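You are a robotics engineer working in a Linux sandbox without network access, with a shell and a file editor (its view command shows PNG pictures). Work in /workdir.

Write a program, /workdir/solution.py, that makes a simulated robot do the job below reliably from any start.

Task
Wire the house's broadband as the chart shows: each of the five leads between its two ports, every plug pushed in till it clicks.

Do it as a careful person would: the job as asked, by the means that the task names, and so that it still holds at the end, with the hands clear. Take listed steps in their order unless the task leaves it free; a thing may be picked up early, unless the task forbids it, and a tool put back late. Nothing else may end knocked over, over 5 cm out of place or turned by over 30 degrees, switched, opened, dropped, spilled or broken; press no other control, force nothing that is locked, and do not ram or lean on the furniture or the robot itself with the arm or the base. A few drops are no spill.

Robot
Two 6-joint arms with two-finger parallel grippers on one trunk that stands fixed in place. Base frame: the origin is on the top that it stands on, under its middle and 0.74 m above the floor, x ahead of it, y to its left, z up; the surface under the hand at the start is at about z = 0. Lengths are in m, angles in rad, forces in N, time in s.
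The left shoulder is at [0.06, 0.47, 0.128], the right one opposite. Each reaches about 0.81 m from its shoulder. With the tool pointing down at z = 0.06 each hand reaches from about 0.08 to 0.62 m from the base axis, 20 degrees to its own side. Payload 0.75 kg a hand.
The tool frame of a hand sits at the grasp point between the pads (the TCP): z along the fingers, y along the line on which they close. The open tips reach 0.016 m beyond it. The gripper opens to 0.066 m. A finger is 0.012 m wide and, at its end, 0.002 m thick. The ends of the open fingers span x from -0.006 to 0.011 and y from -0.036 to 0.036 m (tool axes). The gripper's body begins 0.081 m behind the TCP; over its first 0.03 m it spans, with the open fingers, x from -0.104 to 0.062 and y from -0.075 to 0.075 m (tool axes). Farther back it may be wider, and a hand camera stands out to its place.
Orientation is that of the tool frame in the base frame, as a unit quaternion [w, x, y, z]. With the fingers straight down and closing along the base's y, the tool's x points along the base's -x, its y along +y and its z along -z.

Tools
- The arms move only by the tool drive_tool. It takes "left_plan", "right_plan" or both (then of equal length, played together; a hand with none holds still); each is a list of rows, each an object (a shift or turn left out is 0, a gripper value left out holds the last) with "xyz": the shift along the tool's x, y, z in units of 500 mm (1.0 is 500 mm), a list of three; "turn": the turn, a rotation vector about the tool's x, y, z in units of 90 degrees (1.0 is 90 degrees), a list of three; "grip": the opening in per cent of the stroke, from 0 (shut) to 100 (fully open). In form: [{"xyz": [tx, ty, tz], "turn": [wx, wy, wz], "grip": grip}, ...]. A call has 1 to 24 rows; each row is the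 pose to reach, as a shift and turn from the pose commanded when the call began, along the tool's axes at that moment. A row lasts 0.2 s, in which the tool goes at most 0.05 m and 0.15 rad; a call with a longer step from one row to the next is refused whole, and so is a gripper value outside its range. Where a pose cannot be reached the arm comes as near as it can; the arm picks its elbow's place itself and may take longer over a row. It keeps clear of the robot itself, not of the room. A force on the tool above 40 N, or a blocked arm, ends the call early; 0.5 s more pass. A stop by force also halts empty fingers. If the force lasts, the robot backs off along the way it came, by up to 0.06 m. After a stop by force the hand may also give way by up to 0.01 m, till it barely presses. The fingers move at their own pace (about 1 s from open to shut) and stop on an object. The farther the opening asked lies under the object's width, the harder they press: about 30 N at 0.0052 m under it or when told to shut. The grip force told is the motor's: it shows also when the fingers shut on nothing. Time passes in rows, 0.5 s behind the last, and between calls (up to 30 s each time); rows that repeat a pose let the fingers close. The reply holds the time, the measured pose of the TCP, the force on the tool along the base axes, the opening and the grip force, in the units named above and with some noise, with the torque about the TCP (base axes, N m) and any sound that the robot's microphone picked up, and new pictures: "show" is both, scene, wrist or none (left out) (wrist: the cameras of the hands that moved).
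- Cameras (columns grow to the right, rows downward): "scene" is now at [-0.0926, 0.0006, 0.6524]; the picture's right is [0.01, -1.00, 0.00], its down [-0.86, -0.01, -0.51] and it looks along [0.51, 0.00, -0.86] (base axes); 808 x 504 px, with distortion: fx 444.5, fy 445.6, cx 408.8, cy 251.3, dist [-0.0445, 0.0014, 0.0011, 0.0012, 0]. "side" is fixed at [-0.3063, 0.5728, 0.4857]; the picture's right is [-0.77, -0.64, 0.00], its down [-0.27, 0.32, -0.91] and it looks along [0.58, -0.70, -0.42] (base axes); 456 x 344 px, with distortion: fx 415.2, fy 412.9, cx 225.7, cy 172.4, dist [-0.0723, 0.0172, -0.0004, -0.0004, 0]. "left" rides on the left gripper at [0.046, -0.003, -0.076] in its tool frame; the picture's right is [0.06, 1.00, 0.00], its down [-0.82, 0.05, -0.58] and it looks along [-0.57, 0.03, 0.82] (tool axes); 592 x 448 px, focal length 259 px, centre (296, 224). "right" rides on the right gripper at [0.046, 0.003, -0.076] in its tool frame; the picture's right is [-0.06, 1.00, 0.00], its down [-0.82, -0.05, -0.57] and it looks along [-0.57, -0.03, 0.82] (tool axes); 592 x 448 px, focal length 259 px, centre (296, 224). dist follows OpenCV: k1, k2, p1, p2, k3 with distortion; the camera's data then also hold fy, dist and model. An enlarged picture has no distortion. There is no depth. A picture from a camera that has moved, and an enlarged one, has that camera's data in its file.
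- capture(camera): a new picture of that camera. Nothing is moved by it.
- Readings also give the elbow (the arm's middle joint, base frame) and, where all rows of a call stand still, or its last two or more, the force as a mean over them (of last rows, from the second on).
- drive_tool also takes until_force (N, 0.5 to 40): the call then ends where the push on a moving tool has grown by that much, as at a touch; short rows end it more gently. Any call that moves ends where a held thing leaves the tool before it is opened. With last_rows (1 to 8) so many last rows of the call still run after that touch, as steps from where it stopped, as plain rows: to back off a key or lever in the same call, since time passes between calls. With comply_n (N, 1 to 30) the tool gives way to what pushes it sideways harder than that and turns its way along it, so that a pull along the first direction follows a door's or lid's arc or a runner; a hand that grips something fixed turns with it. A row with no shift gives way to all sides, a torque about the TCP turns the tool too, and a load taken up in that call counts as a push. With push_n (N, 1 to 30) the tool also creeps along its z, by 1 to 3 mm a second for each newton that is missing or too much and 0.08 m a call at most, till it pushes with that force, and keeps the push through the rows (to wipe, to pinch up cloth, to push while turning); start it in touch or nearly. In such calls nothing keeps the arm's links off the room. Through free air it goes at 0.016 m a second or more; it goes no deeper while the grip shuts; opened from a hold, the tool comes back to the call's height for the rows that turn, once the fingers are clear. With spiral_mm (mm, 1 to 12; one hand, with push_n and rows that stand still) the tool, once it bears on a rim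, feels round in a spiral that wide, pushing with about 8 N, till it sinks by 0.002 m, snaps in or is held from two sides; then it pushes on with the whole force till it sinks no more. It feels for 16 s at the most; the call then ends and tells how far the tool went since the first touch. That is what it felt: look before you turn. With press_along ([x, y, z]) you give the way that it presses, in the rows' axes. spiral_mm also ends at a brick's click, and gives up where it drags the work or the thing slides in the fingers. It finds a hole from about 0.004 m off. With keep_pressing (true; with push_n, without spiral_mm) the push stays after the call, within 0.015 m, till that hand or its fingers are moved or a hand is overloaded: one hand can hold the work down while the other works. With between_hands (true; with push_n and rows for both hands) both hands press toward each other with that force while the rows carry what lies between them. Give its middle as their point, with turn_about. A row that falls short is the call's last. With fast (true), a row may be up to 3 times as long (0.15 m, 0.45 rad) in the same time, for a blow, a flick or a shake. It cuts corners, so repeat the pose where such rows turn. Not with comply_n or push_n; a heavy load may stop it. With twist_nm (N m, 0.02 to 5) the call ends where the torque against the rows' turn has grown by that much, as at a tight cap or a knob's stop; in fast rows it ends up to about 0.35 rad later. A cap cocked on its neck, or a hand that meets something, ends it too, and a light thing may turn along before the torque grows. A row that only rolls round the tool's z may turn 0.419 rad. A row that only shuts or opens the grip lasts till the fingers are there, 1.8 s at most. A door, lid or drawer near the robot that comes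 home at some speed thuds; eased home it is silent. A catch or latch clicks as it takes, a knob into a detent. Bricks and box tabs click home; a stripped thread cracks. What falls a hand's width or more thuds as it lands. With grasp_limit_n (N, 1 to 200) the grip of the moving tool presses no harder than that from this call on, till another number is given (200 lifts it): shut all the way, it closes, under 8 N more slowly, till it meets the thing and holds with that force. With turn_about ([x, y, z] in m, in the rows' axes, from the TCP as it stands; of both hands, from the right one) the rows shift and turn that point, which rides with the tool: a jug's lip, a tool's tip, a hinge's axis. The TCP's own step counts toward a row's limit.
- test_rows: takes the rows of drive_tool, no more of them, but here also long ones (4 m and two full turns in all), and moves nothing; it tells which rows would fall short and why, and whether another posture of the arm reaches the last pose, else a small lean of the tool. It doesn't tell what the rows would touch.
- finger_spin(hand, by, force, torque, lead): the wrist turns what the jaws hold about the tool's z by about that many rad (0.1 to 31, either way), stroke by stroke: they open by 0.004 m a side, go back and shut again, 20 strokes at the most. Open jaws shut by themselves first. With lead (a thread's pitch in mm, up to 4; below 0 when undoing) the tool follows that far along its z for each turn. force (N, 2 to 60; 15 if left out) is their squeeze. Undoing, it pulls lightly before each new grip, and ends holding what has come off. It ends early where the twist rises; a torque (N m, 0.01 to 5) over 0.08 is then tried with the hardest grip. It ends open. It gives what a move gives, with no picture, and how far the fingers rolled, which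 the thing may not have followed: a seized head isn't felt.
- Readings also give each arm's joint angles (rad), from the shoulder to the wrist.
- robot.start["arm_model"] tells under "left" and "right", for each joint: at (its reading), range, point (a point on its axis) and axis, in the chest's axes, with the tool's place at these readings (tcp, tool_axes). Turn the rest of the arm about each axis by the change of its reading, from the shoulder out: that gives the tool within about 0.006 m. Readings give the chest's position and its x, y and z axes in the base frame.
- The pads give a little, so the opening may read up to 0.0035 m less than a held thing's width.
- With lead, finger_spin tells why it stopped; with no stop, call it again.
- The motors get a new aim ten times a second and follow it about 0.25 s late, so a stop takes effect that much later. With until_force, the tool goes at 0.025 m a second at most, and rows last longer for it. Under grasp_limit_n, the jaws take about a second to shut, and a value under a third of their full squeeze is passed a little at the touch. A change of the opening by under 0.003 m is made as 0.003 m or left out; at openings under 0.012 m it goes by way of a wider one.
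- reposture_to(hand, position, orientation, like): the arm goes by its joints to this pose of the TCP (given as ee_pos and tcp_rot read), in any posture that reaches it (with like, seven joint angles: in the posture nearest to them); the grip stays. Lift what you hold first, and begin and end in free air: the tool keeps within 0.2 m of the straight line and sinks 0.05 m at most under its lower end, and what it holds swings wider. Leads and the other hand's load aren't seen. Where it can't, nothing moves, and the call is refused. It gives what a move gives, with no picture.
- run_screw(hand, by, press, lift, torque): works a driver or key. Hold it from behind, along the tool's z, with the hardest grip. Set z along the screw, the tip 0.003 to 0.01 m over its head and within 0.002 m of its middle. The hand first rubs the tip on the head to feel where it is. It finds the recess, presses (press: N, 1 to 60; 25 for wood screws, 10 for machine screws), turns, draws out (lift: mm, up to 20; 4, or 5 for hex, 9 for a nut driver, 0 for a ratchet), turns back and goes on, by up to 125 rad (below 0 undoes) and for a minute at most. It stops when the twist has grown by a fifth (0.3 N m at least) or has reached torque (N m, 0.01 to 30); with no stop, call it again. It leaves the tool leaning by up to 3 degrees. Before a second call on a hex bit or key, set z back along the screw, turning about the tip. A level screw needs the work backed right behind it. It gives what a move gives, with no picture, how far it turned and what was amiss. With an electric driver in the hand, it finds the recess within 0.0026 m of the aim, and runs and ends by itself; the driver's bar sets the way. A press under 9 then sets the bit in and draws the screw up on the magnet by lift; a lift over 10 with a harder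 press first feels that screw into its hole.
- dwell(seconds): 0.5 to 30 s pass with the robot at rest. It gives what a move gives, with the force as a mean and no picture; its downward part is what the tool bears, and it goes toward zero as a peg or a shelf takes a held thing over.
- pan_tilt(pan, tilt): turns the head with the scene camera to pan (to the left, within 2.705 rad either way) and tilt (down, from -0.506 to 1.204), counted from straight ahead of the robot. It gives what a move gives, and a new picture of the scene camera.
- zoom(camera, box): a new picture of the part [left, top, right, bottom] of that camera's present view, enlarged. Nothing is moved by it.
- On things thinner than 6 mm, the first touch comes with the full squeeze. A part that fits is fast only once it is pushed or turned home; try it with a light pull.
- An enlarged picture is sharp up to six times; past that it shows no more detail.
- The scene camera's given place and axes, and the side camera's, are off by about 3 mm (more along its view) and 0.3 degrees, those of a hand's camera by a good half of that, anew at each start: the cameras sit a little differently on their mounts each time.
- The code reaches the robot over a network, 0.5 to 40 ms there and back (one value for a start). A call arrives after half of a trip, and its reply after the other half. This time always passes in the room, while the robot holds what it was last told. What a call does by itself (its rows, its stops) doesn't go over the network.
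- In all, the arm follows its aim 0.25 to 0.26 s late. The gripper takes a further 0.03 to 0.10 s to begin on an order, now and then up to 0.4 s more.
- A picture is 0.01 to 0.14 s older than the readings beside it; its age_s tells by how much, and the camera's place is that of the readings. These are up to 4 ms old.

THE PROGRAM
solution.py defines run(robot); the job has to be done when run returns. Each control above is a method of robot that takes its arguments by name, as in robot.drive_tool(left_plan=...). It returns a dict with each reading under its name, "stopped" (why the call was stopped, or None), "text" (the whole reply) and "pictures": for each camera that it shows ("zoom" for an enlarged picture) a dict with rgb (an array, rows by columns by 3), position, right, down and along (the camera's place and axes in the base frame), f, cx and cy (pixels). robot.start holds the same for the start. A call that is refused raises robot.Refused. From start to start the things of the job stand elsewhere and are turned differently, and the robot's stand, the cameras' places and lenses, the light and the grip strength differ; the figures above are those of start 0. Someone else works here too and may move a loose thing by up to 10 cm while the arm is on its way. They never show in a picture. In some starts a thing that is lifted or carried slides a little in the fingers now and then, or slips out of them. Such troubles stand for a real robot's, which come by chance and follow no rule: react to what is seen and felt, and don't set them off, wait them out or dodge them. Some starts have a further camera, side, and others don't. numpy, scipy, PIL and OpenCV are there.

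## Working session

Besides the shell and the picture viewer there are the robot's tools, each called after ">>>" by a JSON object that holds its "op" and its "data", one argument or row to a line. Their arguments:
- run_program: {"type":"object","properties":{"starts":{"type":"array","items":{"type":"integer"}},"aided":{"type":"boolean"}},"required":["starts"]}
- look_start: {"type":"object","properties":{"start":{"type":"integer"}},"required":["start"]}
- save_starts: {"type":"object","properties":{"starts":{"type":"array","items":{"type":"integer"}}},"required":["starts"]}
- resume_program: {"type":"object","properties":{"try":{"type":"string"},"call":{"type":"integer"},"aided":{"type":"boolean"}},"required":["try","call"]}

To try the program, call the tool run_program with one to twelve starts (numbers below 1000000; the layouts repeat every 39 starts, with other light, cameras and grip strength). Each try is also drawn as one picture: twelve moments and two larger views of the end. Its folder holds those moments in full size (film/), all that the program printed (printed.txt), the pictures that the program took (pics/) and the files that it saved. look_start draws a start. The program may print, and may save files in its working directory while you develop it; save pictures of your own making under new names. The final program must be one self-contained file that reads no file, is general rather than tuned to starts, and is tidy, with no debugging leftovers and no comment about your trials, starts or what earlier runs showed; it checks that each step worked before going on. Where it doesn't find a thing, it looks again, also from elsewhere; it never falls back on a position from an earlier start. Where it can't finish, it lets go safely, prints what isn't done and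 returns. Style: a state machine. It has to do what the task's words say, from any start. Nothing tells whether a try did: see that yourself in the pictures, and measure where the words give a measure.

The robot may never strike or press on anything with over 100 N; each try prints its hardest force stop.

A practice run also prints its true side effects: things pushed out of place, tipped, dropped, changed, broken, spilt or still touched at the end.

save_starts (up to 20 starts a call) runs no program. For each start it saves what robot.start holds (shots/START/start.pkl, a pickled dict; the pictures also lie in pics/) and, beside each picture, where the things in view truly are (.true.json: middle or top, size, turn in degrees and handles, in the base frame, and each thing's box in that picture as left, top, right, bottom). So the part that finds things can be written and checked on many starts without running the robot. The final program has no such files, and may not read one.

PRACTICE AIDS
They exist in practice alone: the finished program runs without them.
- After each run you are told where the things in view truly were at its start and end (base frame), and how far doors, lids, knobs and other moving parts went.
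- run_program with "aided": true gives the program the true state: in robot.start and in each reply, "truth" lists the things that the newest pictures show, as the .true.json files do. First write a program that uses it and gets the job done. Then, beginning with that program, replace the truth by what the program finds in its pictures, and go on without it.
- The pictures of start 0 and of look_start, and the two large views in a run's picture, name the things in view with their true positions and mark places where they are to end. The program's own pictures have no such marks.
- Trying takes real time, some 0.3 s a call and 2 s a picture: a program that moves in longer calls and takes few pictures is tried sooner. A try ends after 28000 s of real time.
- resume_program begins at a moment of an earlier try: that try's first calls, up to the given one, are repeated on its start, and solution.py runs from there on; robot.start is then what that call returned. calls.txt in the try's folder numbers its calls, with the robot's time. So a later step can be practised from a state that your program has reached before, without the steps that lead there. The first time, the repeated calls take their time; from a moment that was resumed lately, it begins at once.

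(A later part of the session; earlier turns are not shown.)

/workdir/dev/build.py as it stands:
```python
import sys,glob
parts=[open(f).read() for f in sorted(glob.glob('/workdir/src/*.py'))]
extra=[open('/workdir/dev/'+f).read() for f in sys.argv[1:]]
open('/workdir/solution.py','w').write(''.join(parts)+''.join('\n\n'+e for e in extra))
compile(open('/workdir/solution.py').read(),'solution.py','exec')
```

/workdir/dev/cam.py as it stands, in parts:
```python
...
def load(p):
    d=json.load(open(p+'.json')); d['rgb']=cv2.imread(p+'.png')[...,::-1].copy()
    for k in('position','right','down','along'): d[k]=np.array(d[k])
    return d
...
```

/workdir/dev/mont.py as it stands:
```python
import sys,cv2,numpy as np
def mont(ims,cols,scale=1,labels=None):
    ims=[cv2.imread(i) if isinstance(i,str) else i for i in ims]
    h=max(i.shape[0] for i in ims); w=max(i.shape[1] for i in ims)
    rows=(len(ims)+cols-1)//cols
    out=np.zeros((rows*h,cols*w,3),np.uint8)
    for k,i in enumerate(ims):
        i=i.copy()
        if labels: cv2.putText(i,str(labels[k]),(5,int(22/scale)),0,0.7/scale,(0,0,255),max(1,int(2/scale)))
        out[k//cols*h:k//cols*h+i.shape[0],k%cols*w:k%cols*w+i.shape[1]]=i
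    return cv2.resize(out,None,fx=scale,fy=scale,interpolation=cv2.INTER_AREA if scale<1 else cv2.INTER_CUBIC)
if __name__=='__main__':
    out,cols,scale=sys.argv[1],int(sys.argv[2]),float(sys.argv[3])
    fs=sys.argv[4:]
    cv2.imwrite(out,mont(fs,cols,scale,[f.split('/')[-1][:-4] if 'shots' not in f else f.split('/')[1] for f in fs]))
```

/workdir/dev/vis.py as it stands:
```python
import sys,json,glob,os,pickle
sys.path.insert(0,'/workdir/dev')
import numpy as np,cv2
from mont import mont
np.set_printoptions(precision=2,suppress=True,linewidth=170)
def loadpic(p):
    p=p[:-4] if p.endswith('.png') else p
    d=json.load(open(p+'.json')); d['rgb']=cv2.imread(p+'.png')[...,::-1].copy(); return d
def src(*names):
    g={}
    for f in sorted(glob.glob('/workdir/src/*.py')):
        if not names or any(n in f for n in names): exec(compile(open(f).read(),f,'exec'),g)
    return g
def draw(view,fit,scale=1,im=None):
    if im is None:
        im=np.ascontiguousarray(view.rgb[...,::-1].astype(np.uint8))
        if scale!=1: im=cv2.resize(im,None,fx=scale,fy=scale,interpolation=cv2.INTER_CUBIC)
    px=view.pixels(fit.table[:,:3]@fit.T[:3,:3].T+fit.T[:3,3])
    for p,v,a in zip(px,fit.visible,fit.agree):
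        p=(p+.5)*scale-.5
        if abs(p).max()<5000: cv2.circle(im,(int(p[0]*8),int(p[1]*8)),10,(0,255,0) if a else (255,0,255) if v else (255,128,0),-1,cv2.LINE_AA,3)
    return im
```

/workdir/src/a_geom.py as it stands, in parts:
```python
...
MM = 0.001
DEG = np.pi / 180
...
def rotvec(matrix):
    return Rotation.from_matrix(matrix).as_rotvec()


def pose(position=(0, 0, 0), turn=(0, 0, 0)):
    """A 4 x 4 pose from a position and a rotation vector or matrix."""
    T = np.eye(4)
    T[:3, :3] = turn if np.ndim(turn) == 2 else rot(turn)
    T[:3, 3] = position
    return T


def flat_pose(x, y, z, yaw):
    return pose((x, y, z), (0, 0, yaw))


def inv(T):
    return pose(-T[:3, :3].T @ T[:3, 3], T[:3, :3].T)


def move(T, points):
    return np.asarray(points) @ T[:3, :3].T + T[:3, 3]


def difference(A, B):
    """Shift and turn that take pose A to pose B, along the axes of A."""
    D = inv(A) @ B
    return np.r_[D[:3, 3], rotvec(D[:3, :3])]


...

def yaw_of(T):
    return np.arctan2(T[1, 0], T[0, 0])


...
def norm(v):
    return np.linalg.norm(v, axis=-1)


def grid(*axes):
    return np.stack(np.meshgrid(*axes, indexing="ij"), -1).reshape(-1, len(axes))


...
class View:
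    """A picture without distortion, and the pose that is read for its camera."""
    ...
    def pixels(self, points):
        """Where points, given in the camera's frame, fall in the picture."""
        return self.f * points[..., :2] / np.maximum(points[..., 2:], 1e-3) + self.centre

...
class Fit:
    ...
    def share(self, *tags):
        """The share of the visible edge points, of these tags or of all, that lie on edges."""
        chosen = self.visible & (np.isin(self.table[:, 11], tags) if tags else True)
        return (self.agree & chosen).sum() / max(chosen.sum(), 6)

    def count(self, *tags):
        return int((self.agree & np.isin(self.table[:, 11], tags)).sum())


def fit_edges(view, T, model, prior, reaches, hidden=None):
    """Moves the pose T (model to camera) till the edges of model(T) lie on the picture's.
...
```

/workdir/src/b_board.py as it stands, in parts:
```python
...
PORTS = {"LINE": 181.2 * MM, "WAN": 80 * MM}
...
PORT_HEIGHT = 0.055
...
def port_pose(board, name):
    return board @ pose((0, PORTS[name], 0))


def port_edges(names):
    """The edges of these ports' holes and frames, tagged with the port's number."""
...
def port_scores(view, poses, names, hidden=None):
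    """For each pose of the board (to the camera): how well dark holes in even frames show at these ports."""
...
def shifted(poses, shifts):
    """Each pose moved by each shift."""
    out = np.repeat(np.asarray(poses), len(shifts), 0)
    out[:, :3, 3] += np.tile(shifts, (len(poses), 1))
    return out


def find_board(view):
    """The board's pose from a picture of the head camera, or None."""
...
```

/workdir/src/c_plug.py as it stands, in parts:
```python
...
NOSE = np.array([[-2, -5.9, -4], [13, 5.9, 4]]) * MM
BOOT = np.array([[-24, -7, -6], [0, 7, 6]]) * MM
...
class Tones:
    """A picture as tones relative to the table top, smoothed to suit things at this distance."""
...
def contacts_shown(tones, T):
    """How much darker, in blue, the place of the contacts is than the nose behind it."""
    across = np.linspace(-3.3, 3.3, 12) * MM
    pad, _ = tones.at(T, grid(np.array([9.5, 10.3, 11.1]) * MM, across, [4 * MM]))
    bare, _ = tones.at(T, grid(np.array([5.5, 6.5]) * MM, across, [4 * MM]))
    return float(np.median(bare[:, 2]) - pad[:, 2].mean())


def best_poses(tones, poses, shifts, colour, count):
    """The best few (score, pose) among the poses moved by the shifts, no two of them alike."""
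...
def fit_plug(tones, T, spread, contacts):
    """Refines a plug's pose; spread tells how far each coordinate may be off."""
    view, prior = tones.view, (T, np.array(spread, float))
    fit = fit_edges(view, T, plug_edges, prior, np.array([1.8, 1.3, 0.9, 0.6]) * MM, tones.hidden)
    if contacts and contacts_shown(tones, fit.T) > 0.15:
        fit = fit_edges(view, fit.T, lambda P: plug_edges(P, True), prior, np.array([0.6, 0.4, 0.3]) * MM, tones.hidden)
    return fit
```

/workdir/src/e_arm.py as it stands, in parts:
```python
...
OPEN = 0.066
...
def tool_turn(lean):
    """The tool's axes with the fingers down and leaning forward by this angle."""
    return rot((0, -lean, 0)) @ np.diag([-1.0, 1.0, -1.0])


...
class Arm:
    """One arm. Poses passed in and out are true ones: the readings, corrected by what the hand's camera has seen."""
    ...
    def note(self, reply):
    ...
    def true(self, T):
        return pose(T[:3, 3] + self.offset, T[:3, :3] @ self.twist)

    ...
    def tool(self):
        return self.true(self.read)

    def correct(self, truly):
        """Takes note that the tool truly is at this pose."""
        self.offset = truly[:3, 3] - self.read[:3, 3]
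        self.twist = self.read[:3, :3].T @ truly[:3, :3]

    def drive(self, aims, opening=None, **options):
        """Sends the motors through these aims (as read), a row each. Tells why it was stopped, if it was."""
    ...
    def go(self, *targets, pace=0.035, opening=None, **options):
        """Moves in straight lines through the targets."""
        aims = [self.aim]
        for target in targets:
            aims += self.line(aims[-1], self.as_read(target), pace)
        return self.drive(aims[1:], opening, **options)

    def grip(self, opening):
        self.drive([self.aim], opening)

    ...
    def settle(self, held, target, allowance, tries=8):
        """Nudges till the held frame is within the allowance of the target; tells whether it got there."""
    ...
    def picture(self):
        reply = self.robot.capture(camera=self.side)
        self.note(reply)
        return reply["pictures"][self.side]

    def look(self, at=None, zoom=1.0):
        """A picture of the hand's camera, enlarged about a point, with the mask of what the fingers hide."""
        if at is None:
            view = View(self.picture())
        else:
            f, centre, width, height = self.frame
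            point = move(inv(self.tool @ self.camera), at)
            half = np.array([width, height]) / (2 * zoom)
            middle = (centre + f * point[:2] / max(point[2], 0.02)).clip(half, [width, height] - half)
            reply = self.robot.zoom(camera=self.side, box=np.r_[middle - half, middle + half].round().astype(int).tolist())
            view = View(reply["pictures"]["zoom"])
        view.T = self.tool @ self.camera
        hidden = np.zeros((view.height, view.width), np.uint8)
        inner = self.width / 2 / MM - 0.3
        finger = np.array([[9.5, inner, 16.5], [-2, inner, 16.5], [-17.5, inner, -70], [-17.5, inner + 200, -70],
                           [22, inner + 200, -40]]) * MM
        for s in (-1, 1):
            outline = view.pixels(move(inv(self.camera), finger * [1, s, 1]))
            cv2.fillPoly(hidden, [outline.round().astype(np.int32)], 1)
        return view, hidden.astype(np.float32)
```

```bash
cd /workdir && python3 - <<'E'
s=open('src/e_arm.py').read()
s=s.replace('''        reply = self.robot.capture(camera=self.side)
        self.note(reply)
        return reply["pictures"][self.side]
''','''        return self.robot.capture(camera=self.side)["pictures"][self.side]
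''')
s=s.replace('''        view.T = self.tool @ self.camera
''','''        view.T = self.true(view.T @ inv(self.camera)) @ self.camera
''')
open('src/e_arm.py','w').write(s)
E
python3 dev/build.py t1.py; cat runs/007_start0/log.txt; cat runs/007_start0/calls.txt | cut -c1-200
```

```text
board (array([427.49,   6.92,  54.96]), np.float64(0.375715959015735))
1 3.0 s drive_tool
2 4.9 s drive_tool
3 6.0 s pan_tilt
4 6.1 s zoom
5 6.5 s zoom
6 6.5 s zoom
7 6.6 s capture
8 6.6 s zoom
9 10.2 s drive_tool
10 11.1 s drive_tool
11 11.9 s drive_tool
12 11.9 s capture
```

>>> {"op": "run_program", "data": {
  "starts": [0,6],
  "aided": true
}}

```text
start 0: the program ran to its end; ended at 83 s after 94 calls; force stops 0; side effects: none; picture: runs/008_start0/film.png
truly, at the start (base frame, m): grey lead middle [0.264, 0.288, 0.003]; grey plug middle [0.388, 0.25, 0.006], turned -123.0 degrees; grey plug middle [0.349, 0.19, 0.006], turned -123.0 degrees; blue lead middle [0.191, -0.079, 0.004]; blue plug middle [0.323, -0.053, 0.006], turned -94.0 degrees; blue plug middle [0.306, -0.123, 0.006], turned -90.0 degrees; green lead middle [0.232, 0.116, 0.003]; green plug middle [0.359, 0.091, 0.006], turned -117.0 degrees; green plug middle [0.326, 0.027, 0.006], turned -117.0 degrees; yellow lead middle [0.129, -0.194, 0.003]; yellow plug middle [0.258, -0.195, 0.006], turned -106.0 degrees; yellow plug middle [0.238, -0.264, 0.006], turned -107.0 degrees; red lead middle [0.246, -0.072, 0.003]; red plug middle [0.37, -0.037, 0.006], turned -91.0 degrees; red plug middle [0.37, -0.109, 0.006], turned -91.0 degrees; wiring chart middle [0.642, -0.084, 0.173], turned -90.0 degrees
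truly, at the end (base frame, m): grey lead middle [0.264, 0.288, 0.003]; grey plug middle [0.388, 0.25, 0.006], turned -123.0 degrees; grey plug middle [0.349, 0.19, 0.006], turned -123.0 degrees; blue lead middle [0.191, -0.079, 0.004]; blue plug middle [0.323, -0.053, 0.006], turned -94.0 degrees; blue plug middle [0.306, -0.123, 0.006], turned -90.0 degrees; green lead middle [0.232, 0.116, 0.003]; green plug middle [0.359, 0.091, 0.006], turned -117.0 degrees; green plug middle [0.326, 0.027, 0.006], turned -117.0 degrees; yellow lead middle [0.129, -0.194, 0.003]; yellow plug middle [0.258, -0.195, 0.006], turned -106.0 degrees; yellow plug middle [0.238, -0.264, 0.006], turned -107.0 degrees; red lead middle [0.246, -0.072, 0.003]; red plug middle [0.37, -0.037, 0.006], turned -91.0 degrees; red plug middle [0.37, -0.109, 0.006], turned -91.0 degrees

start 6: the program ran to its end; ended at 87 s after 99 calls; force stops 0; side effects: none; picture: runs/008_start6/film.png
truly, at the start (base frame, m): grey lead middle [0.308, 0.316, 0.003]; grey plug middle [0.438, 0.311, 0.006], turned -108.0 degrees; grey plug middle [0.415, 0.243, 0.006], turned -108.0 degrees; blue lead middle [0.182, -0.04, 0.003]; blue plug middle [0.309, -0.012, 0.006], turned -91.0 degrees; blue plug middle [0.304, -0.083, 0.006], turned -94.0 degrees; green lead middle [0.273, 0.157, 0.003]; green plug middle [0.403, 0.2, 0.006], turned -81.0 degrees; green plug middle [0.39, 0.13, 0.006], turned -83.0 degrees; yellow lead middle [0.19, -0.246, 0.003]; yellow plug middle [0.314, -0.209, 0.006], turned -89.0 degrees; yellow plug middle [0.315, -0.281, 0.006], turned -89.0 degrees; red lead middle [0.242, 0.041, 0.003]; red plug middle [0.346, 0.07, 0.006], turned -100.0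 degrees; red plug middle [0.383, -0.001, 0.006], turned -99.0 degrees; wiring chart middle [0.7, -0.005, 0.173], turned -90.0 degrees
truly, at the end (base frame, m): grey lead middle [0.308, 0.316, 0.003]; grey plug middle [0.438, 0.311, 0.006], turned -108.0 degrees; grey plug middle [0.415, 0.243, 0.006], turned -108.0 degrees; blue lead middle [0.182, -0.04, 0.003]; blue plug middle [0.309, -0.012, 0.006], turned -91.0 degrees; blue plug middle [0.304, -0.083, 0.006], turned -94.0 degrees; green lead middle [0.273, 0.157, 0.003]; green plug middle [0.403, 0.2, 0.006], turned -81.0 degrees; green plug middle [0.39, 0.13, 0.006], turned -83.0 degrees; yellow lead middle [0.19, -0.246, 0.003]; yellow plug middle [0.314, -0.209, 0.006], turned -89.0 degrees; yellow plug middle [0.315, -0.281, 0.006], turned -89.0 degrees; red lead middle [0.242, 0.041, 0.003]; red plug middle [0.346, 0.07, 0.006], turned -100.0 degrees; red plug middle [0.383, -0.001, 0.006], turned -99.0 degrees
```

```bash
cd /workdir && head -70 runs/008_start0/log.txt; ls runs/008_start0/pics | grep png | tr '\n' ' '; python3 dev/mont.py dev/v/a.png 2 1 $(ls runs/008_start0/pics/*zoom.png | head -4)
```

```text
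board (array([427.59,   6.9 ,  54.96]), np.float64(0.38077036177060886))
   [4.46 1.44 2.56] [-0.76  0.62  0.43]
   [-0.32 -1.16  0.53] [-0.17 -0.45  0.11]
   [-0.47 -0.61  0.5 ] [-0.11 -0.33  0.21]
   [-0.8   0.44  0.23] [ 0.33 -0.39 -0.4 ]
   [-1.17  0.41 -0.14] [ 0.37 -0.51 -0.15]
   [-0.42  0.64 -0.33] [ 0.25 -0.22  0.  ]
   [1.18 0.32 0.01] [0.39 0.24 0.04]
end 6 [ 0.19  0.09 -0.22  7.2  -2.45  1.23]
   [4.15 3.57 0.29] [-0.34  0.52  0.69]
   [-0.67  0.29 -0.77] [ 0.51 -0.43 -0.18]
   [-2.13 -1.08 -1.34] [ 0.88 -0.51  0.35]
   [-1.   -0.82  0.79] [ 0.62 -0.2   0.01]
   [-1.05 -1.1   1.74] [ 0.79 -0.34  0.34]
   [0.95 1.54 2.56] [-0.49 -0.   -0.21]
   [1.99 0.15 2.89] [-1.03  0.06  0.05]
   [0.22 0.22 2.63] [-1.25 -0.27  0.03]
end 7 [  0.18   0.13   2.66 -21.75  -4.67   0.46]
   [ 0.47 -1.21  1.  ] [0.16 0.03 0.38]
   [-0.69  0.86  0.96] [-0.36 -0.22  0.03]
   [-0.16  0.72  0.89] [-0.3  -0.13  0.16]
   [-0.16  0.72  0.89] [-0.28  0.01  0.13]
   [1.28 0.4  1.22] [-0.18  0.33  0.21]
   [0.18 1.26 0.93] [-0.42  0.02  0.05]
   [-0.77 -0.89  1.02] [ 0.16 -0.23  0.15]
   [ 0.5  -0.45  0.98] [ 0.17  0.11 -0.11]
end 7 [ 0.43  0.04  1.02 -1.73  0.82 -2.69]
   [0.8  3.65 6.93] [-0.07  0.31  0.18]
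end 0 [ 0.36  0.26 -0.44 -5.16  4.11 -2.26]
   [ 4.29 -0.09  3.4 ] [ 0.08  0.15 -0.18]
   [-1.7   0.55 -2.49] [-0.46 -0.65  0.57]
   [ 0.97  0.6  -2.42] [-0.55  0.18  0.11]
   [ 0.27 -1.02 -1.55] [-0.27  0.64 -0.21]
   [ 0.32 -1.02 -1.47] [-0.27  0.64 -0.21]
   [-0.73  1.73 -1.47] [-0.95  0.45  0.81]
   [ 0.19  0.54 -0.36] [-0.88  1.27  0.07]
   [ 0.18 -0.24  0.13] [-0.85  1.63 -0.3 ]
end 7 [  0.26  -0.25   0.08 -13.79  27.89  -1.28]
   [ 2.42 -2.31  3.56] [-0.06  0.27 -0.22]
   [-0.35 -0.9  -0.61] [0.25 0.38 0.05]
   [-0.49  0.11 -1.8 ] [ 0.22  0.6  -0.06]
   [-0.06  0.11 -2.06] [0.36 0.74 0.02]
   [ 0.33  0.31 -2.18] [ 0.22  0.74 -0.06]
   [ 0.33  0.31 -2.18] [ 0.22  0.74 -0.06]
   [-0.03  0.81 -2.77] [0.28 0.74 0.16]
   [-0.75  1.8  -2.23] [0.23 0.6  0.41]
end 7 [-0.49  0.41 -0.63 12.63  6.62  0.76]
   [ 2.46 -3.07  3.64] [ 0.2   0.41 -0.38]
end 0 [-0.31 -0.1   0.52  3.99  2.94 -2.39]
   [ 2.57 -1.63  3.23] [ 0.34  0.52 -0.49]
end 0 [-0.02 -0.15  0.01 -6.49  3.25  3.23]
   [2.48 1.7  3.41] [-0.21  0.16 -0.01]
   [-0.17 -0.11 -1.29] [ 0.09  0.13 -0.21]
   [-0.22 -0.11 -1.37] [ 0.09  0.13 -0.21]
   [-0.57 -0.12 -1.98] [0.04 0.13 0.04]
   [ 0.41  0.07 -1.87] [0.02 0.38 0.4 ]
   [ 0.44 -0.23 -2.  ] [ 0.02  0.49 -0.07]
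   [ 0.28 -0.04 -2.48] [-0.02  0.38 -0.18]
   [-1.41 -0.61 -2.42] [0.21 0.02 0.23]
end 7 [ 1.2   0.55 -1.32 -7.86 23.17 -1.2 ]
   [ 5.01 -0.2   4.02] [ 0.29  0.27 -0.38]
   [-0.51 -0.02 -1.32] [-0.07 -0.56  0.54]
   [-1.94 -0.09 -2.24] [-0.02 -0.93 -0.18]
end 2 [  0.06   0.18  -0.5  -10.42  11.08  -2.57]
000_left.png 000_right.png 000_scene.png 000_side.png 003_scene.png 004_zoom.png 005_zoom.png 006_zoom.png 007_scene.png 008_zoom.png 013_left.png 014_zoom.png 025_zoom.png 037_zoom.png 048_zoom.png 052_zoom.png 057_right.png 058_zoom.png 070_zoom.png 082_zoom.png 085_zoom.png 089_zoom.png 100_zoom.png 106_zoom.png 
```

View /workdir/dev/v/a.png

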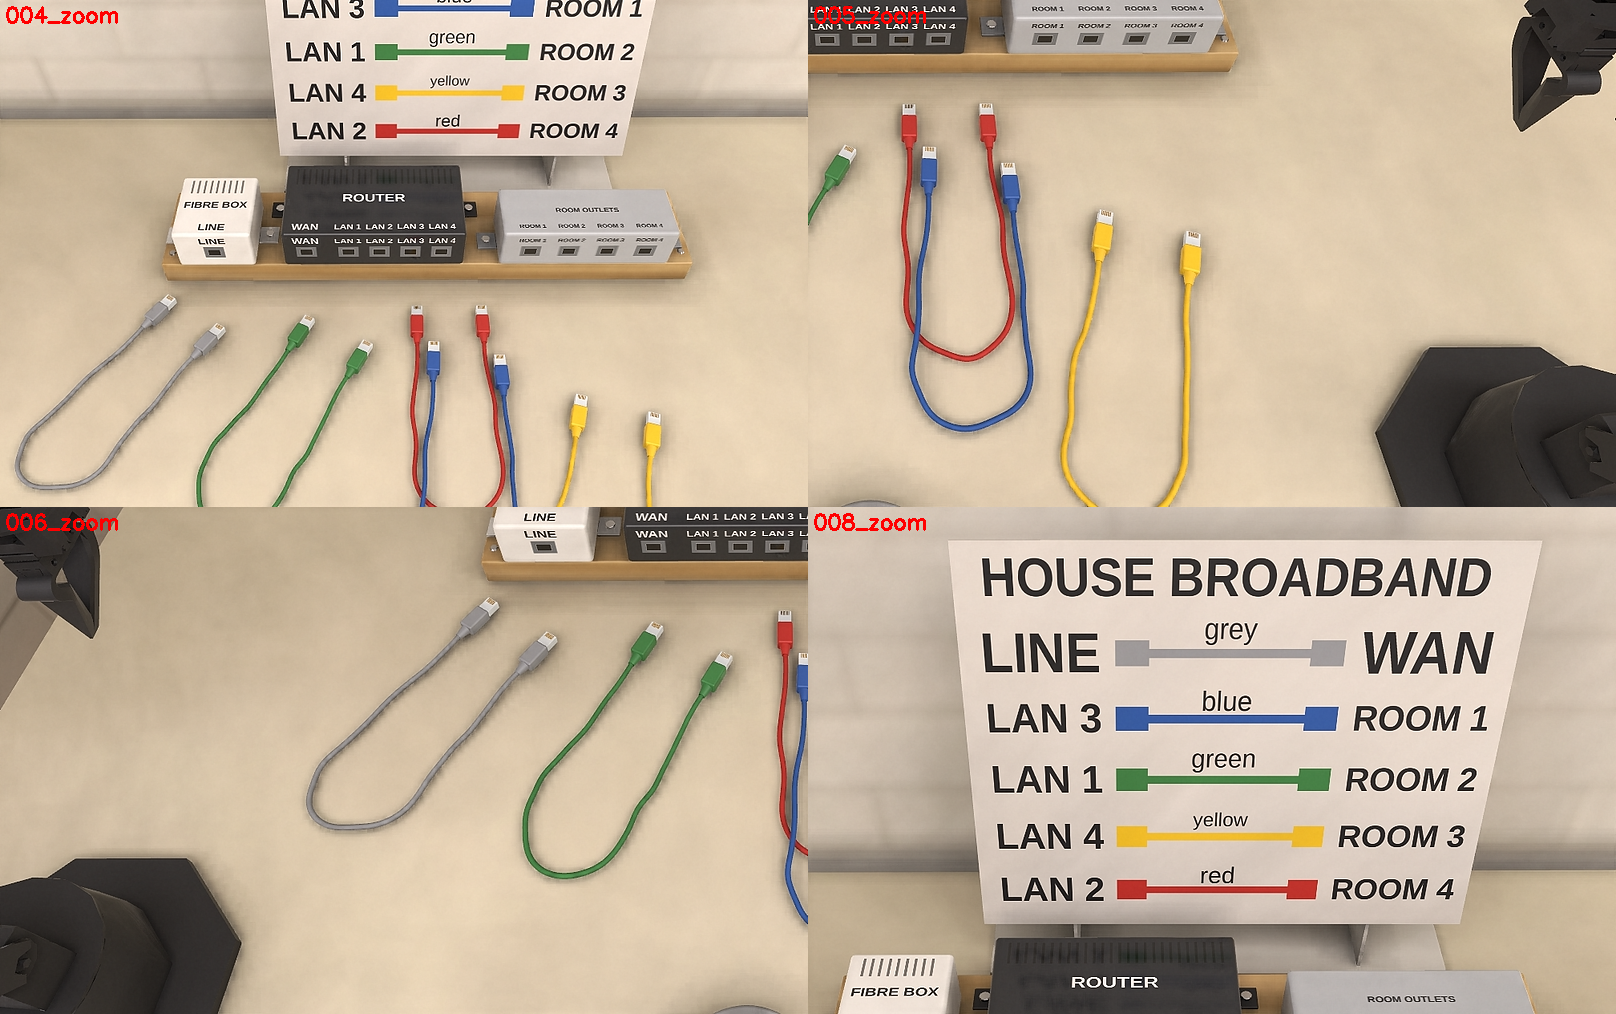

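```bash
cd /workdir && P=runs/008_start0/pics; python3 dev/mont.py dev/v/a.png 4 0.7 $P/013_left.png $P/014_zoom.png $P/057_right.png $P/058_zoom.png $P/025_zoom.png $P/037_zoom.png $P/048_zoom.png $P/070_zoom.png $P/082_zoom.png $P/085_zoom.png $P/089_zoom.png $P/100_zoom.png && echo ok
```

```text
ok
```

View /workdir/dev/v/a.png

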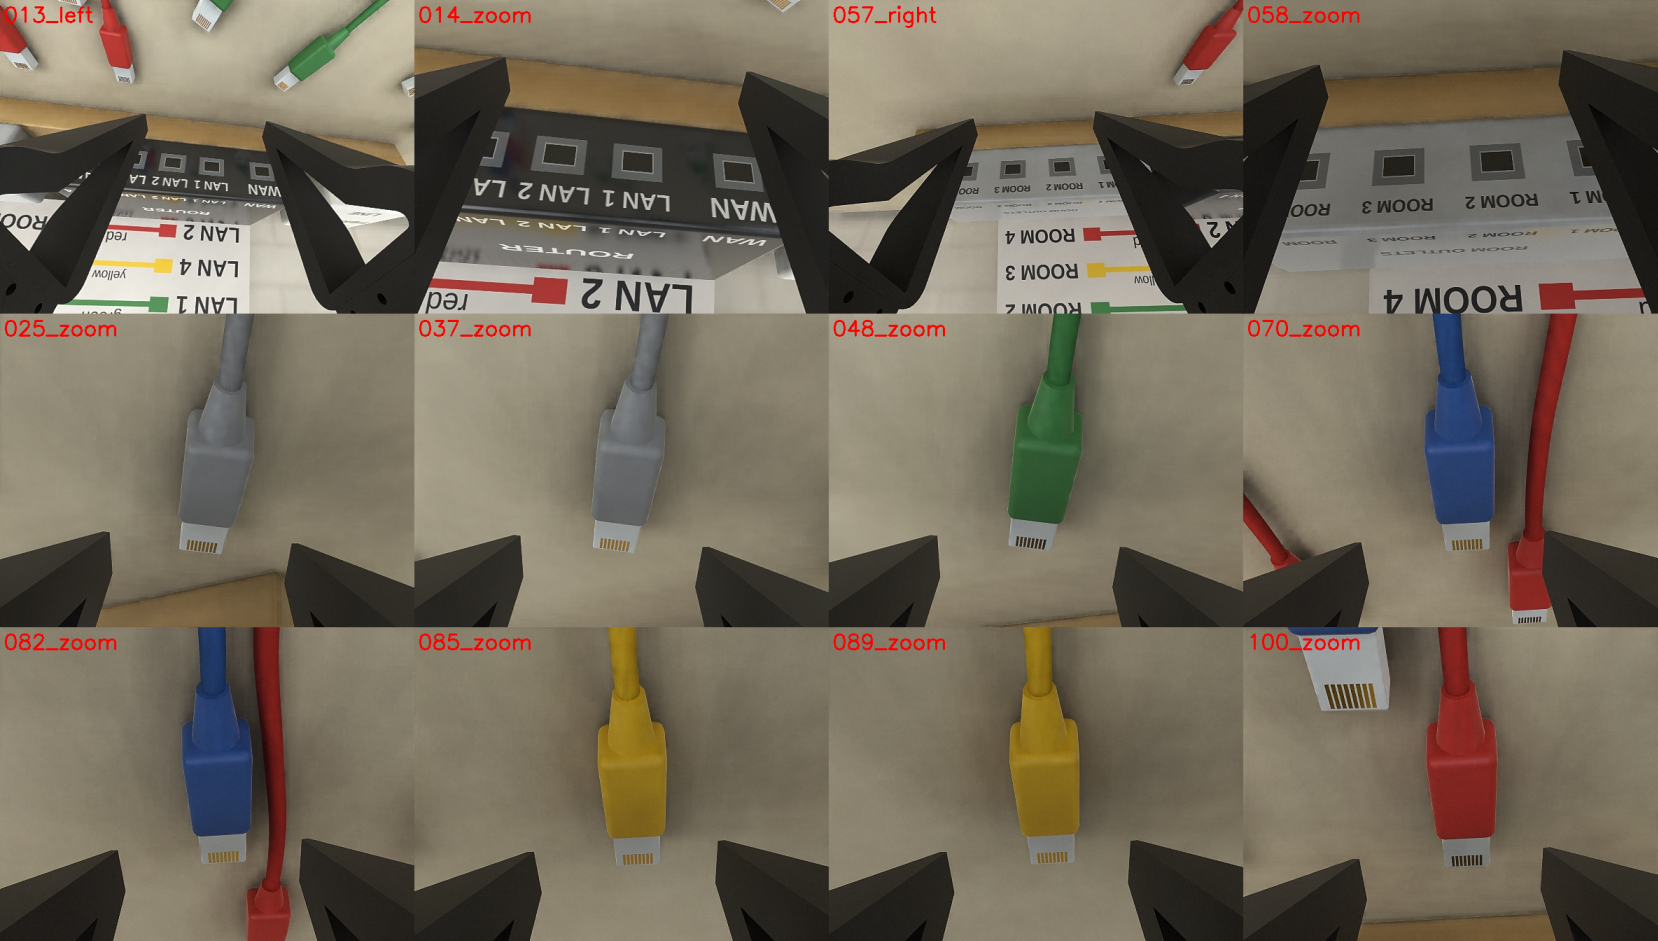

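```bash
cd /workdir && python3 - <<'E'
s=open('src/a_geom.py').read()
s=s.replace('''def yaw_of(T):''','''def spread_at(T, spread):
    """The covariance of a small step in one frame, given its spreads in a frame that lies at T in it."""
    R = T[:3, :3]
    A = np.block([[R, np.cross(T[:3, 3], R.T).T], [np.zeros((3, 3)), R]]) * spread
    return A @ A.T


def yaw_of(T):''')
open('src/a_geom.py','w').write(s)
s=open('src/b_board.py').read()
s+='''

def sight_ports(view, hidden, camera, board, names, spread):
    """Fits these ports in a picture of a hand's camera. spread tells how far the tool's pose may be off."""
    to_camera, in_tool = inv(camera), camera @ inv(view.T) @ board
    reach = 2.5 * spread[0]
    across = np.arange(-reach, reach + 1e-6, 1.2 * MM)
    turns = np.linspace(-2, 2, 1 + 2 * int(spread[5] / DEG)) * spread[5] if spread[5] > DEG else [0]
    poses = [to_camera @ pose(turn=(0, 0, turn)) @ in_tool for turn in turns]
    shifts = grid(across, across, np.linspace(-reach, reach, 5) * 0.7)
    poses = shifted(poses, shifts)
    scores = port_scores(view, poses, names, hidden) - 0.05 * (np.tile(norm(shifts), len(turns)) / reach) ** 2
    table = port_edges(names)
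    prior = to_camera @ in_tool, spread_at(inv(in_tool), spread)
    return fit_edges(view, poses[scores.argmax()], lambda _: table, prior, np.array([2, 1.4, 1, 0.7]) * MM, hidden)
'''
open('src/b_board.py','w').write(s)
E
cat > dev/th.py <<'E'
from vis import *
import time
globals().update(src())
def mkview(d):
    v=View.__new__(View); v.__dict__.update(d); v.rgb=v.rgb.astype(np.float32); return v
ims=[]
for run in sys.argv[1:]:
  D=pickle.load(open(run+'/data.pkl','rb'));B=D['B']
  for d in D['hand']:
    v=mkview(d[2]);h=d[3].astype(np.float32);tool,cam=d[4:6]
    t0=time.time()
    if d[0]=='board':
        fit=sight_ports(v,h,cam,B,PORTS,np.array([6*MM]*3+[2*DEG,2*DEG,3*DEG]))
        true=B@inv(fit.T)@inv(cam)
        print(d[1],'board off',(true[:3,3]-tool[:3,3])*1000,'twist',difference(tool,true)[3:]/DEG,[fit.count(k) for k in range(10)],round(time.time()-t0,2))
    else:
        P=d[6];col=d[0].split()[0]
        white=np.median(v.rgb[h<.5],0)
        T0=inv(v.T)@P
        tones=Tones(v,white,T0[2,3],h)
        Rz=inv(v.T)[:3,:3]
        sh=grid(np.arange(-16,16.1,1.3),np.arange(-16,16.1,1.3),[-6,0,6])*MM@Rz.T
        c=best_poses(tones,[T0@pose(turn=(0,0,a*DEG)) for a in range(-12,13,6)],sh,col,3)
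        fit=fit_plug(tones,c[0][1],[.005]*3+[3*DEG,3*DEG,6*DEG],True)
        e=difference(P,v.T@fit.T)
        print(d[1],d[0],[round(x[0],2) for x in c],e[:3]*1000,e[3:]/DEG,'share',round(fit.share(),2),'cont',round(contacts_shown(tones,fit.T),2),round(time.time()-t0,2))
    ims.append(draw(v,fit))
rows=[np.hstack(ims[i:i+4]) for i in range(0,len(ims)-3,4)]
cv2.imwrite('/workdir/dev/v/a.png',cv2.resize(np.vstack(rows[:3]),None,fx=.75,fy=.75,interpolation=cv2.INTER_AREA))
E
cd dev && python3 th.py ../runs/008_start0 ../runs/008_start6
```

```text
left board off [-8.65  2.32  2.87] twist [-0.26  0.18 -4.3 ] [0, 71, 72, 72, 22, 0, 0, 0, 0, 0] 0.48
left board off [-8.93  2.44  2.37] twist [-0.17 -0.28 -4.24] [0, 69, 72, 72, 22, 0, 0, 0, 0, 0] 0.45
left grey plug [0.95, 0.83, 0.79] [0.63 0.65 0.38] [ 1.65  0.41 -3.29] share 0.94 cont 0.58 0.14
left grey plug [0.96, 0.83, 0.81] [-0.22 -0.09  0.12] [ 0.14  0.87 -3.57] share 0.96 cont 0.53 0.11
left green plug [0.96, 0.79, 0.75] [ 2.14  0.92 -2.34] [ 1.73 -0.36 -3.71] share 0.99 cont 0.62 0.1
left green plug [0.92, 0.9, 0.82] [ 2.36  1.56 -3.49] [ 1.73 -0.33 -3.93] share 0.99 cont 0.55 0.1
right board off [-5.28  1.43  0.45] twist [-0.07  0.61 -0.14] [0, 0, 0, 0, 0, 0, 22, 72, 72, 29] 0.33
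right board off [-5.49  1.37  0.06] twist [-0.1   0.24 -0.17] [0, 0, 0, 0, 0, 0, 21, 72, 72, 31] 0.19
right blue plug [0.97, 0.85, 0.82] [-0.44  2.9   0.38] [-0.08 -0.54  0.37] share 0.99 cont 0.62 0.1
right blue plug [0.94, 0.85, 0.81] [-0.69  2.82  0.28] [-0.12 -0.4   0.56] share 0.97 cont 0.56 0.11
right yellow plug [0.96, 0.83, 0.82] [-0.85  2.77  0.72] [ 0.34 -0.02 -0.12] share 0.99 cont 0.57 0.11
right yellow plug [0.95, 0.86, 0.79] [-0.95  2.65  0.84] [ 0.36 -0.05  0.84] share 1.0 cont 0.57 0.11
right red plug [0.95, 0.83, 0.82] [ 0.71  2.69 -0.26] [ 0.14 -1.   -0.14] share 0.94 cont 0.7 0.11
right red plug [0.94, 0.87, 0.8] [ 0.91  2.91 -0.41] [-0.05 -0.86  0.73] share 0.9 cont 0.55 0.11
left board off [ 4.97  6.84 -3.01] twist [ 0.13  0.83 -4.3 ] [0, 63, 72, 72, 0, 0, 0, 0, 0, 0] 0.17
left board off [ 5.01  6.85 -2.8 ] twist [ 0.25  1.03 -4.2 ] [0, 63, 72, 72, 0, 0, 0, 0, 0, 0] 0.18
left grey plug [0.96, 0.84, 0.78] [ 0.83 -4.75  2.04] [-0.85 -0.02 -4.9 ] share 0.93 cont 0.41 0.11
left grey plug [0.95, 0.88, 0.84] [ 0.86 -5.57  1.99] [ 0.   -0.07 -4.91] share 0.77 cont 0.4 0.1
left green plug [0.96, 0.87, 0.8] [ 2.92 -5.45  1.74] [ 1.93 -1.51 -4.64] share 0.88 cont 0.45 0.1
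left green plug [0.94, 0.86, 0.82] [ 1.24 -5.86  3.01] [ 1.54 -1.5  -4.78] share 0.94 cont 0.51 0.1
left red plug [0.95, 0.81, 0.75] [ 2.73 -7.23  2.59] [ 1.86 -1.83 -4.15] share 0.92 cont 0.4 0.1
right board off [9.37 3.76 1.74] twist [ 1.04 -0.56 -1.57] [0, 0, 0, 0, 0, 0, 9, 72, 72, 0] 0.3
right board off [9.36 3.43 1.01] twist [ 0.85 -1.2  -1.84] [0, 0, 0, 0, 0, 0, 9, 72, 72, 0] 0.27
right blue plug [0.96, 0.81, 0.68] [-5.05 -1.46 -4.79] [ 0.99  1.26 -0.84] share 0.99 cont 0.55 0.11
right blue plug [0.96, 0.82, 0.73] [-5.91 -2.79 -3.96] [ 0.33  1.28 -1.5 ] share 0.95 cont 0.56 0.13
right yellow plug [0.93, 0.82, 0.69] [-7.4  -2.12 -1.91] [ 1.41  1.54 -1.74] share 0.98 cont 0.55 0.11
right yellow plug [0.93, 0.76, 0.63] [-7.66 -1.38 -1.02] [ 1.07  1.48 -1.95] share 0.97 cont 0.55 0.11
right red plug [0.97, 0.84, 0.81] [-4.06 -0.82 -4.32] [ 0.78  1.06 -1.05] share 0.96 cont 0.57 0.11
```

View /workdir/dev/v/a.png

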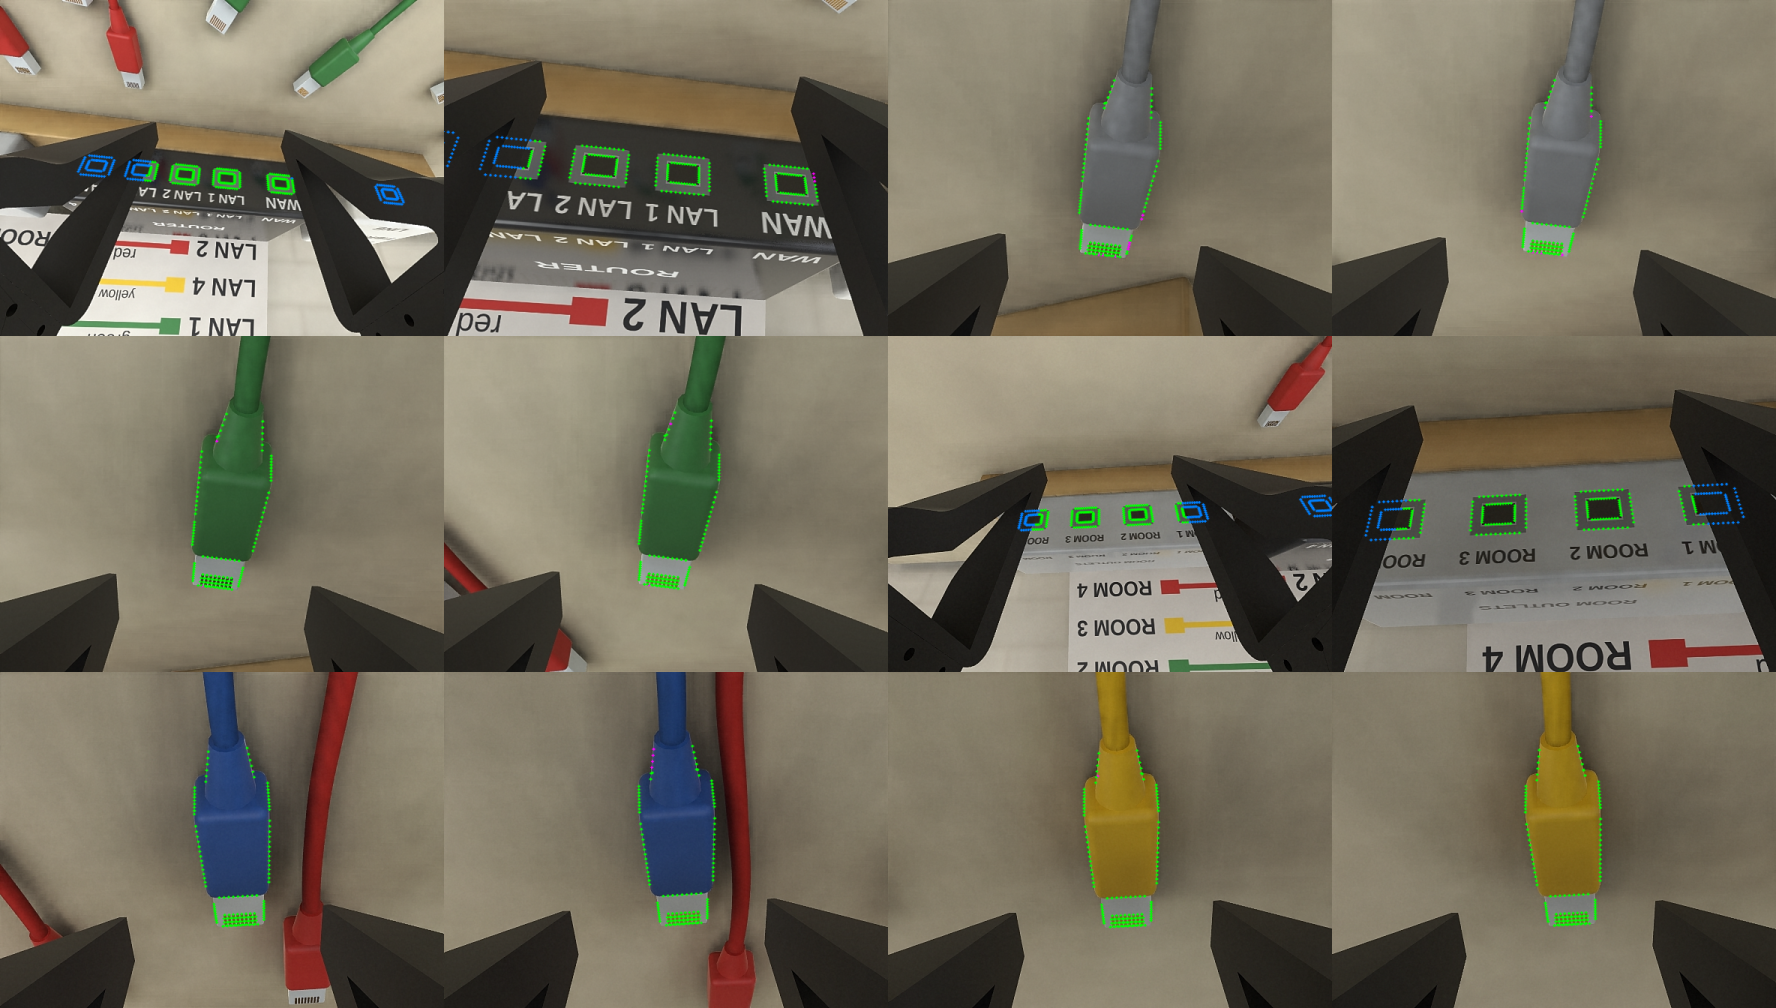

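```bash
cd /workdir && cat > dev/x0.py <<'E'
import pickle
np.set_printoptions(precision=2,suppress=True,linewidth=170)
LOG=open('log.txt','w')
def log(*a): print(*a,file=LOG,flush=True)
def fmt(e): return np.r_[e[:3]*1000,e[3:]/DEG]
NS=[0]
def snap(view,*fits,tag=''):
    im=np.ascontiguousarray(view.rgb[...,::-1].astype(np.uint8))
    for fit in fits:
        px=view.pixels(move(fit.T,fit.table[:,:3]))
        for p,v,a in zip(px,fit.visible,fit.agree):
            if abs(p).max()<5000: cv2.circle(im,(int(p[0]*8),int(p[1]*8)),8,(0,255,0) if a else (255,0,255) if v else (255,128,0),-1,cv2.LINE_AA,3)
    NS[0]+=1; cv2.imwrite('s%03d_%s.jpg'%(NS[0],tag),im); return NS[0]
def head_zoom(robot,ref,pts):
    px=View(ref).pixels(move(inv(View(ref).T),pts))
    lo,hi=px.min(0),px.max(0); size=np.array([808,504.]); half=size/2*min(1,max(((hi-lo)/size).max(),1/6))
    mid=((lo+hi)/2).clip(half,size-half)
    return robot.zoom(camera='scene',box=np.r_[mid-half,mid+half].round().astype(int).tolist())
def setup(robot):
    L,R=Arm(robot,'left'),Arm(robot,'right')
    for A in(L,R): A.go(pose((0.24,A.sign*0.45,0.22),tool_turn(0)))
    ref=robot.pan_tilt(pan=0,tilt=0.9)['pictures']['scene']
    r=head_zoom(robot,ref,grid([.33,.53],[-.42,.38],[PORT_HEIGHT]));v=View(r['pictures']['zoom'])
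    B=find_board(v); log('board',B[:3,3]*1000,yaw_of(B)/DEG)
    return L,R,B
def truth(robot):
    t=robot.capture(camera='scene')['truth']
    return t['things'] if isinstance(t,dict) else t
def calib(A,B):
    y=0.02 if A.sign>0 else -0.2287
    T=B@pose((-.06,y,.02),tool_turn(25*DEG))
    A.go(pose((0,0,.07))@T,T)
    v,h=A.look(move(B,[0,y,0]),1.5)
    fit=sight_ports(v,h,A.camera,B,PORTS,np.array([6*MM]*3+[2*DEG,2*DEG,3*DEG]))
    A.correct(B@inv(fit.T)@inv(A.camera)); log('calib',A.side,A.offset*1000,rotvec(A.twist)/DEG)
    A.go(pose((-.03,0,.02))@T)
def pick(A,P,col,lean=30*DEG):
    G=pose((-.015,0,.013),tool_turn(lean))
    T=P@pose((.005,0,.022))@G
    A.go(pose((0,0,.03))@A.tool,pose((0,0,.03))@T,T,opening=.04)
    v,h=A.look(move(P,[-.012,0,0]),2.5)
    A.white=np.median(v.rgb[h<.5],0);T0=inv(v.T)@P
    tones=Tones(v,A.white,T0[2,3],h)
    sh=grid(np.arange(-20,20.1,1.3),np.arange(-20,20.1,1.3),[-6,0,6])*MM@inv(v.T)[:3,:3].T
    c=best_poses(tones,[T0@pose(turn=(0,0,a*DEG)) for a in range(-12,13,6)],sh,col,3)
    fit=fit_plug(tones,c[0][1],[.005]*3+[3*DEG,3*DEG,6*DEG],True)
    P2=v.T@fit.T; log('plug',col,round(c[0][0],2),fmt(difference(P,P2)),snap(v,fit,tag='hover'))
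    P=flat_pose(*P2[:3,3],yaw_of(P2))
    A.go(P@pose((0,0,.012))@G,opening=.026)
    A.settle(np.eye(4),P@pose((0,0,.012))@G,[1*MM,1*MM,2*MM]+[.03]*3,2)
    r=A.go(P@G,pace=.008,until_force=6)
    log(' down',r,fmt(difference(P@G,A.tool)),A.force)
    A.settle(inv(G),P,[1*MM,1*MM,1*MM]+[.03]*3,2)
    log(' down',fmt(difference(P,A.tool@inv(G))),A.force)
    A.grip(0);held=inv(A.tool)@P
    log(' grip',A.width,A.reply[A.side+'_grip_force'])
    A.go(pose((0,0,.06))@A.tool,pace=.02)
    return held
def inhand(A,held,col,v=None,h=None):
    if v is None: v,h=A.look(move(A.tool@held,[0,0,0]),3)
    T0=inv(A.camera)@held
    tones=Tones(v,A.white,T0[2,3],None)
    sh=grid(np.arange(-6,6.1,1),np.arange(-3,3.1,1),np.arange(-5,5.1,1))*MM@T0[:3,:3].T
    c=best_poses(tones,[T0@pose(turn=(0,a*DEG,0)) for a in range(-10,11,5)],sh,col,3)
    fit=fit_plug(tones,c[0][1],[.003]*3+[1*DEG,5*DEG,1*DEG],True)
    new=A.camera@fit.T
    log(' held',round(c[0][0],2),fmt(difference(held,new)),'share',round(fit.share(),2),snap(v,fit,tag='held'))
    return new
def plug_mask(v,T):
    m=np.zeros((v.height,v.width),np.uint8)
    for box in(NOSE,BOOT):
        c=grid(*(box+[[-.5*MM],[.5*MM]]).T)
        cv2.fillConvexPoly(m,cv2.convexHull(v.pixels(move(T,c)).round().astype(np.int32)),1)
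    return m.astype(np.float32)
def sight(A,B,name,held,spread):
    v,h=A.look(move(A.tool@held,[.012,0,0]),3.5)
    h=np.maximum(h,plug_mask(v,inv(A.camera)@held))
    fit=sight_ports(v,h,A.camera,B,[name],np.array(spread))
    true=B@inv(fit.T)@inv(A.camera);d=difference(A.tool,true);A.correct(true)
    log(' sight',fmt(d),'n',fit.agree.sum(),'tip',fmt(difference(port_pose(B,name),A.tool@held@pose((.013,0,0)))),snap(v,fit,tag='port'))
    return v,h
def extra(A):
    t=A.reply['text'];return [l for l in t.split('\n') if not re.match(r'(left_|right_|time_s|chest|head)',l)]
E
cat > dev/t2.py <<'E'
def run(robot):
    L,R,B=setup(robot)
    th=truth(robot)
    for A,col,name,mode in((L,'grey','LINE','steps'),(L,'grey','WAN','push'),(R,'yellow','ROOM 3','spiral')):
        if name!='WAN': calib(A,B)
        th=truth(robot)
        ps=[t for t in th if t['name']==col+' plug' and t['centre'][2]<.02]
        t=max(ps,key=lambda t:A.sign*t['centre'][1])
        P=flat_pose(*t['centre'],(t['yaw']+90)*DEG)@pose((.0105,0,0))
        held=pick(A,P,col);held=inhand(A,held,col)
        port=port_pose(B,name);tip=pose((.013,0,0))
        at=lambda d:port@pose((-d,0,0))
        A.go(at(.05)@inv(held@tip),at(.02)@inv(held@tip),pace=.025)
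        v,h=sight(A,B,name,held,[3*MM]*3+[1*DEG]*3);held=inhand(A,held,col,v,h)
        A.settle(held@tip,at(.012),[2*MM,.7*MM,.7*MM]+[.025]*3,3)
        sight(A,B,name,held,[1*MM]*3+[.5*DEG]*3)
        A.settle(held@tip,at(.004),[1.5*MM,.5*MM,.5*MM]+[.025]*3,4)
        sight(A,B,name,held,[.7*MM]*3+[.3*DEG]*3)
        ax=held[:3,0]
        def st(): log('   ',fmt(difference(port,A.tool@held@tip)),A.force,A.width,A.reply['stopped'],extra(A))
        if mode=='steps':
            for k in range(16):
                A.drive([A.aim@pose(ax*.003)]);st()
                if k%4==3: sight(A,B,name,held,[.7*MM]*3+[.3*DEG]*3)
                if 'click' in A.reply['text'] or A.reply['stopped']: break
        elif mode=='push':
            for n in(8,15,25):
                A.drive([A.aim]*10,push_n=n,press_along=ax.tolist());st()
                if 'click' in A.reply['text']: break
        else:
            A.drive([A.aim]*2,push_n=26,press_along=ax.tolist(),spiral_mm=3);st()
        v,h=sight(A,B,name,held,[.7*MM]*3+[.3*DEG]*3)
        A.drive([A.aim]);st()
        A.aim=A.read
        A.grip(.03);st()
        v,h=A.look(move(port,[-.01,0,0]),3);snap(v,tag='open')
        A.go(pose((-.015,0,.05))@A.tool,pace=.015);st()
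        v,h=A.look(move(port,[-.01,0,0]),3);snap(v,tag='off')
        A.go(pose((0,0,.04))@A.tool,pose((0.24,A.sign*0.45,0.22),tool_turn(0)),opening=OPEN)
        log([(t['centre'],t['yaw']) for t in truth(robot) if t['name']==col+' plug'])
E
python3 dev/build.py x0.py t2.py
```

```text
(no output)
```

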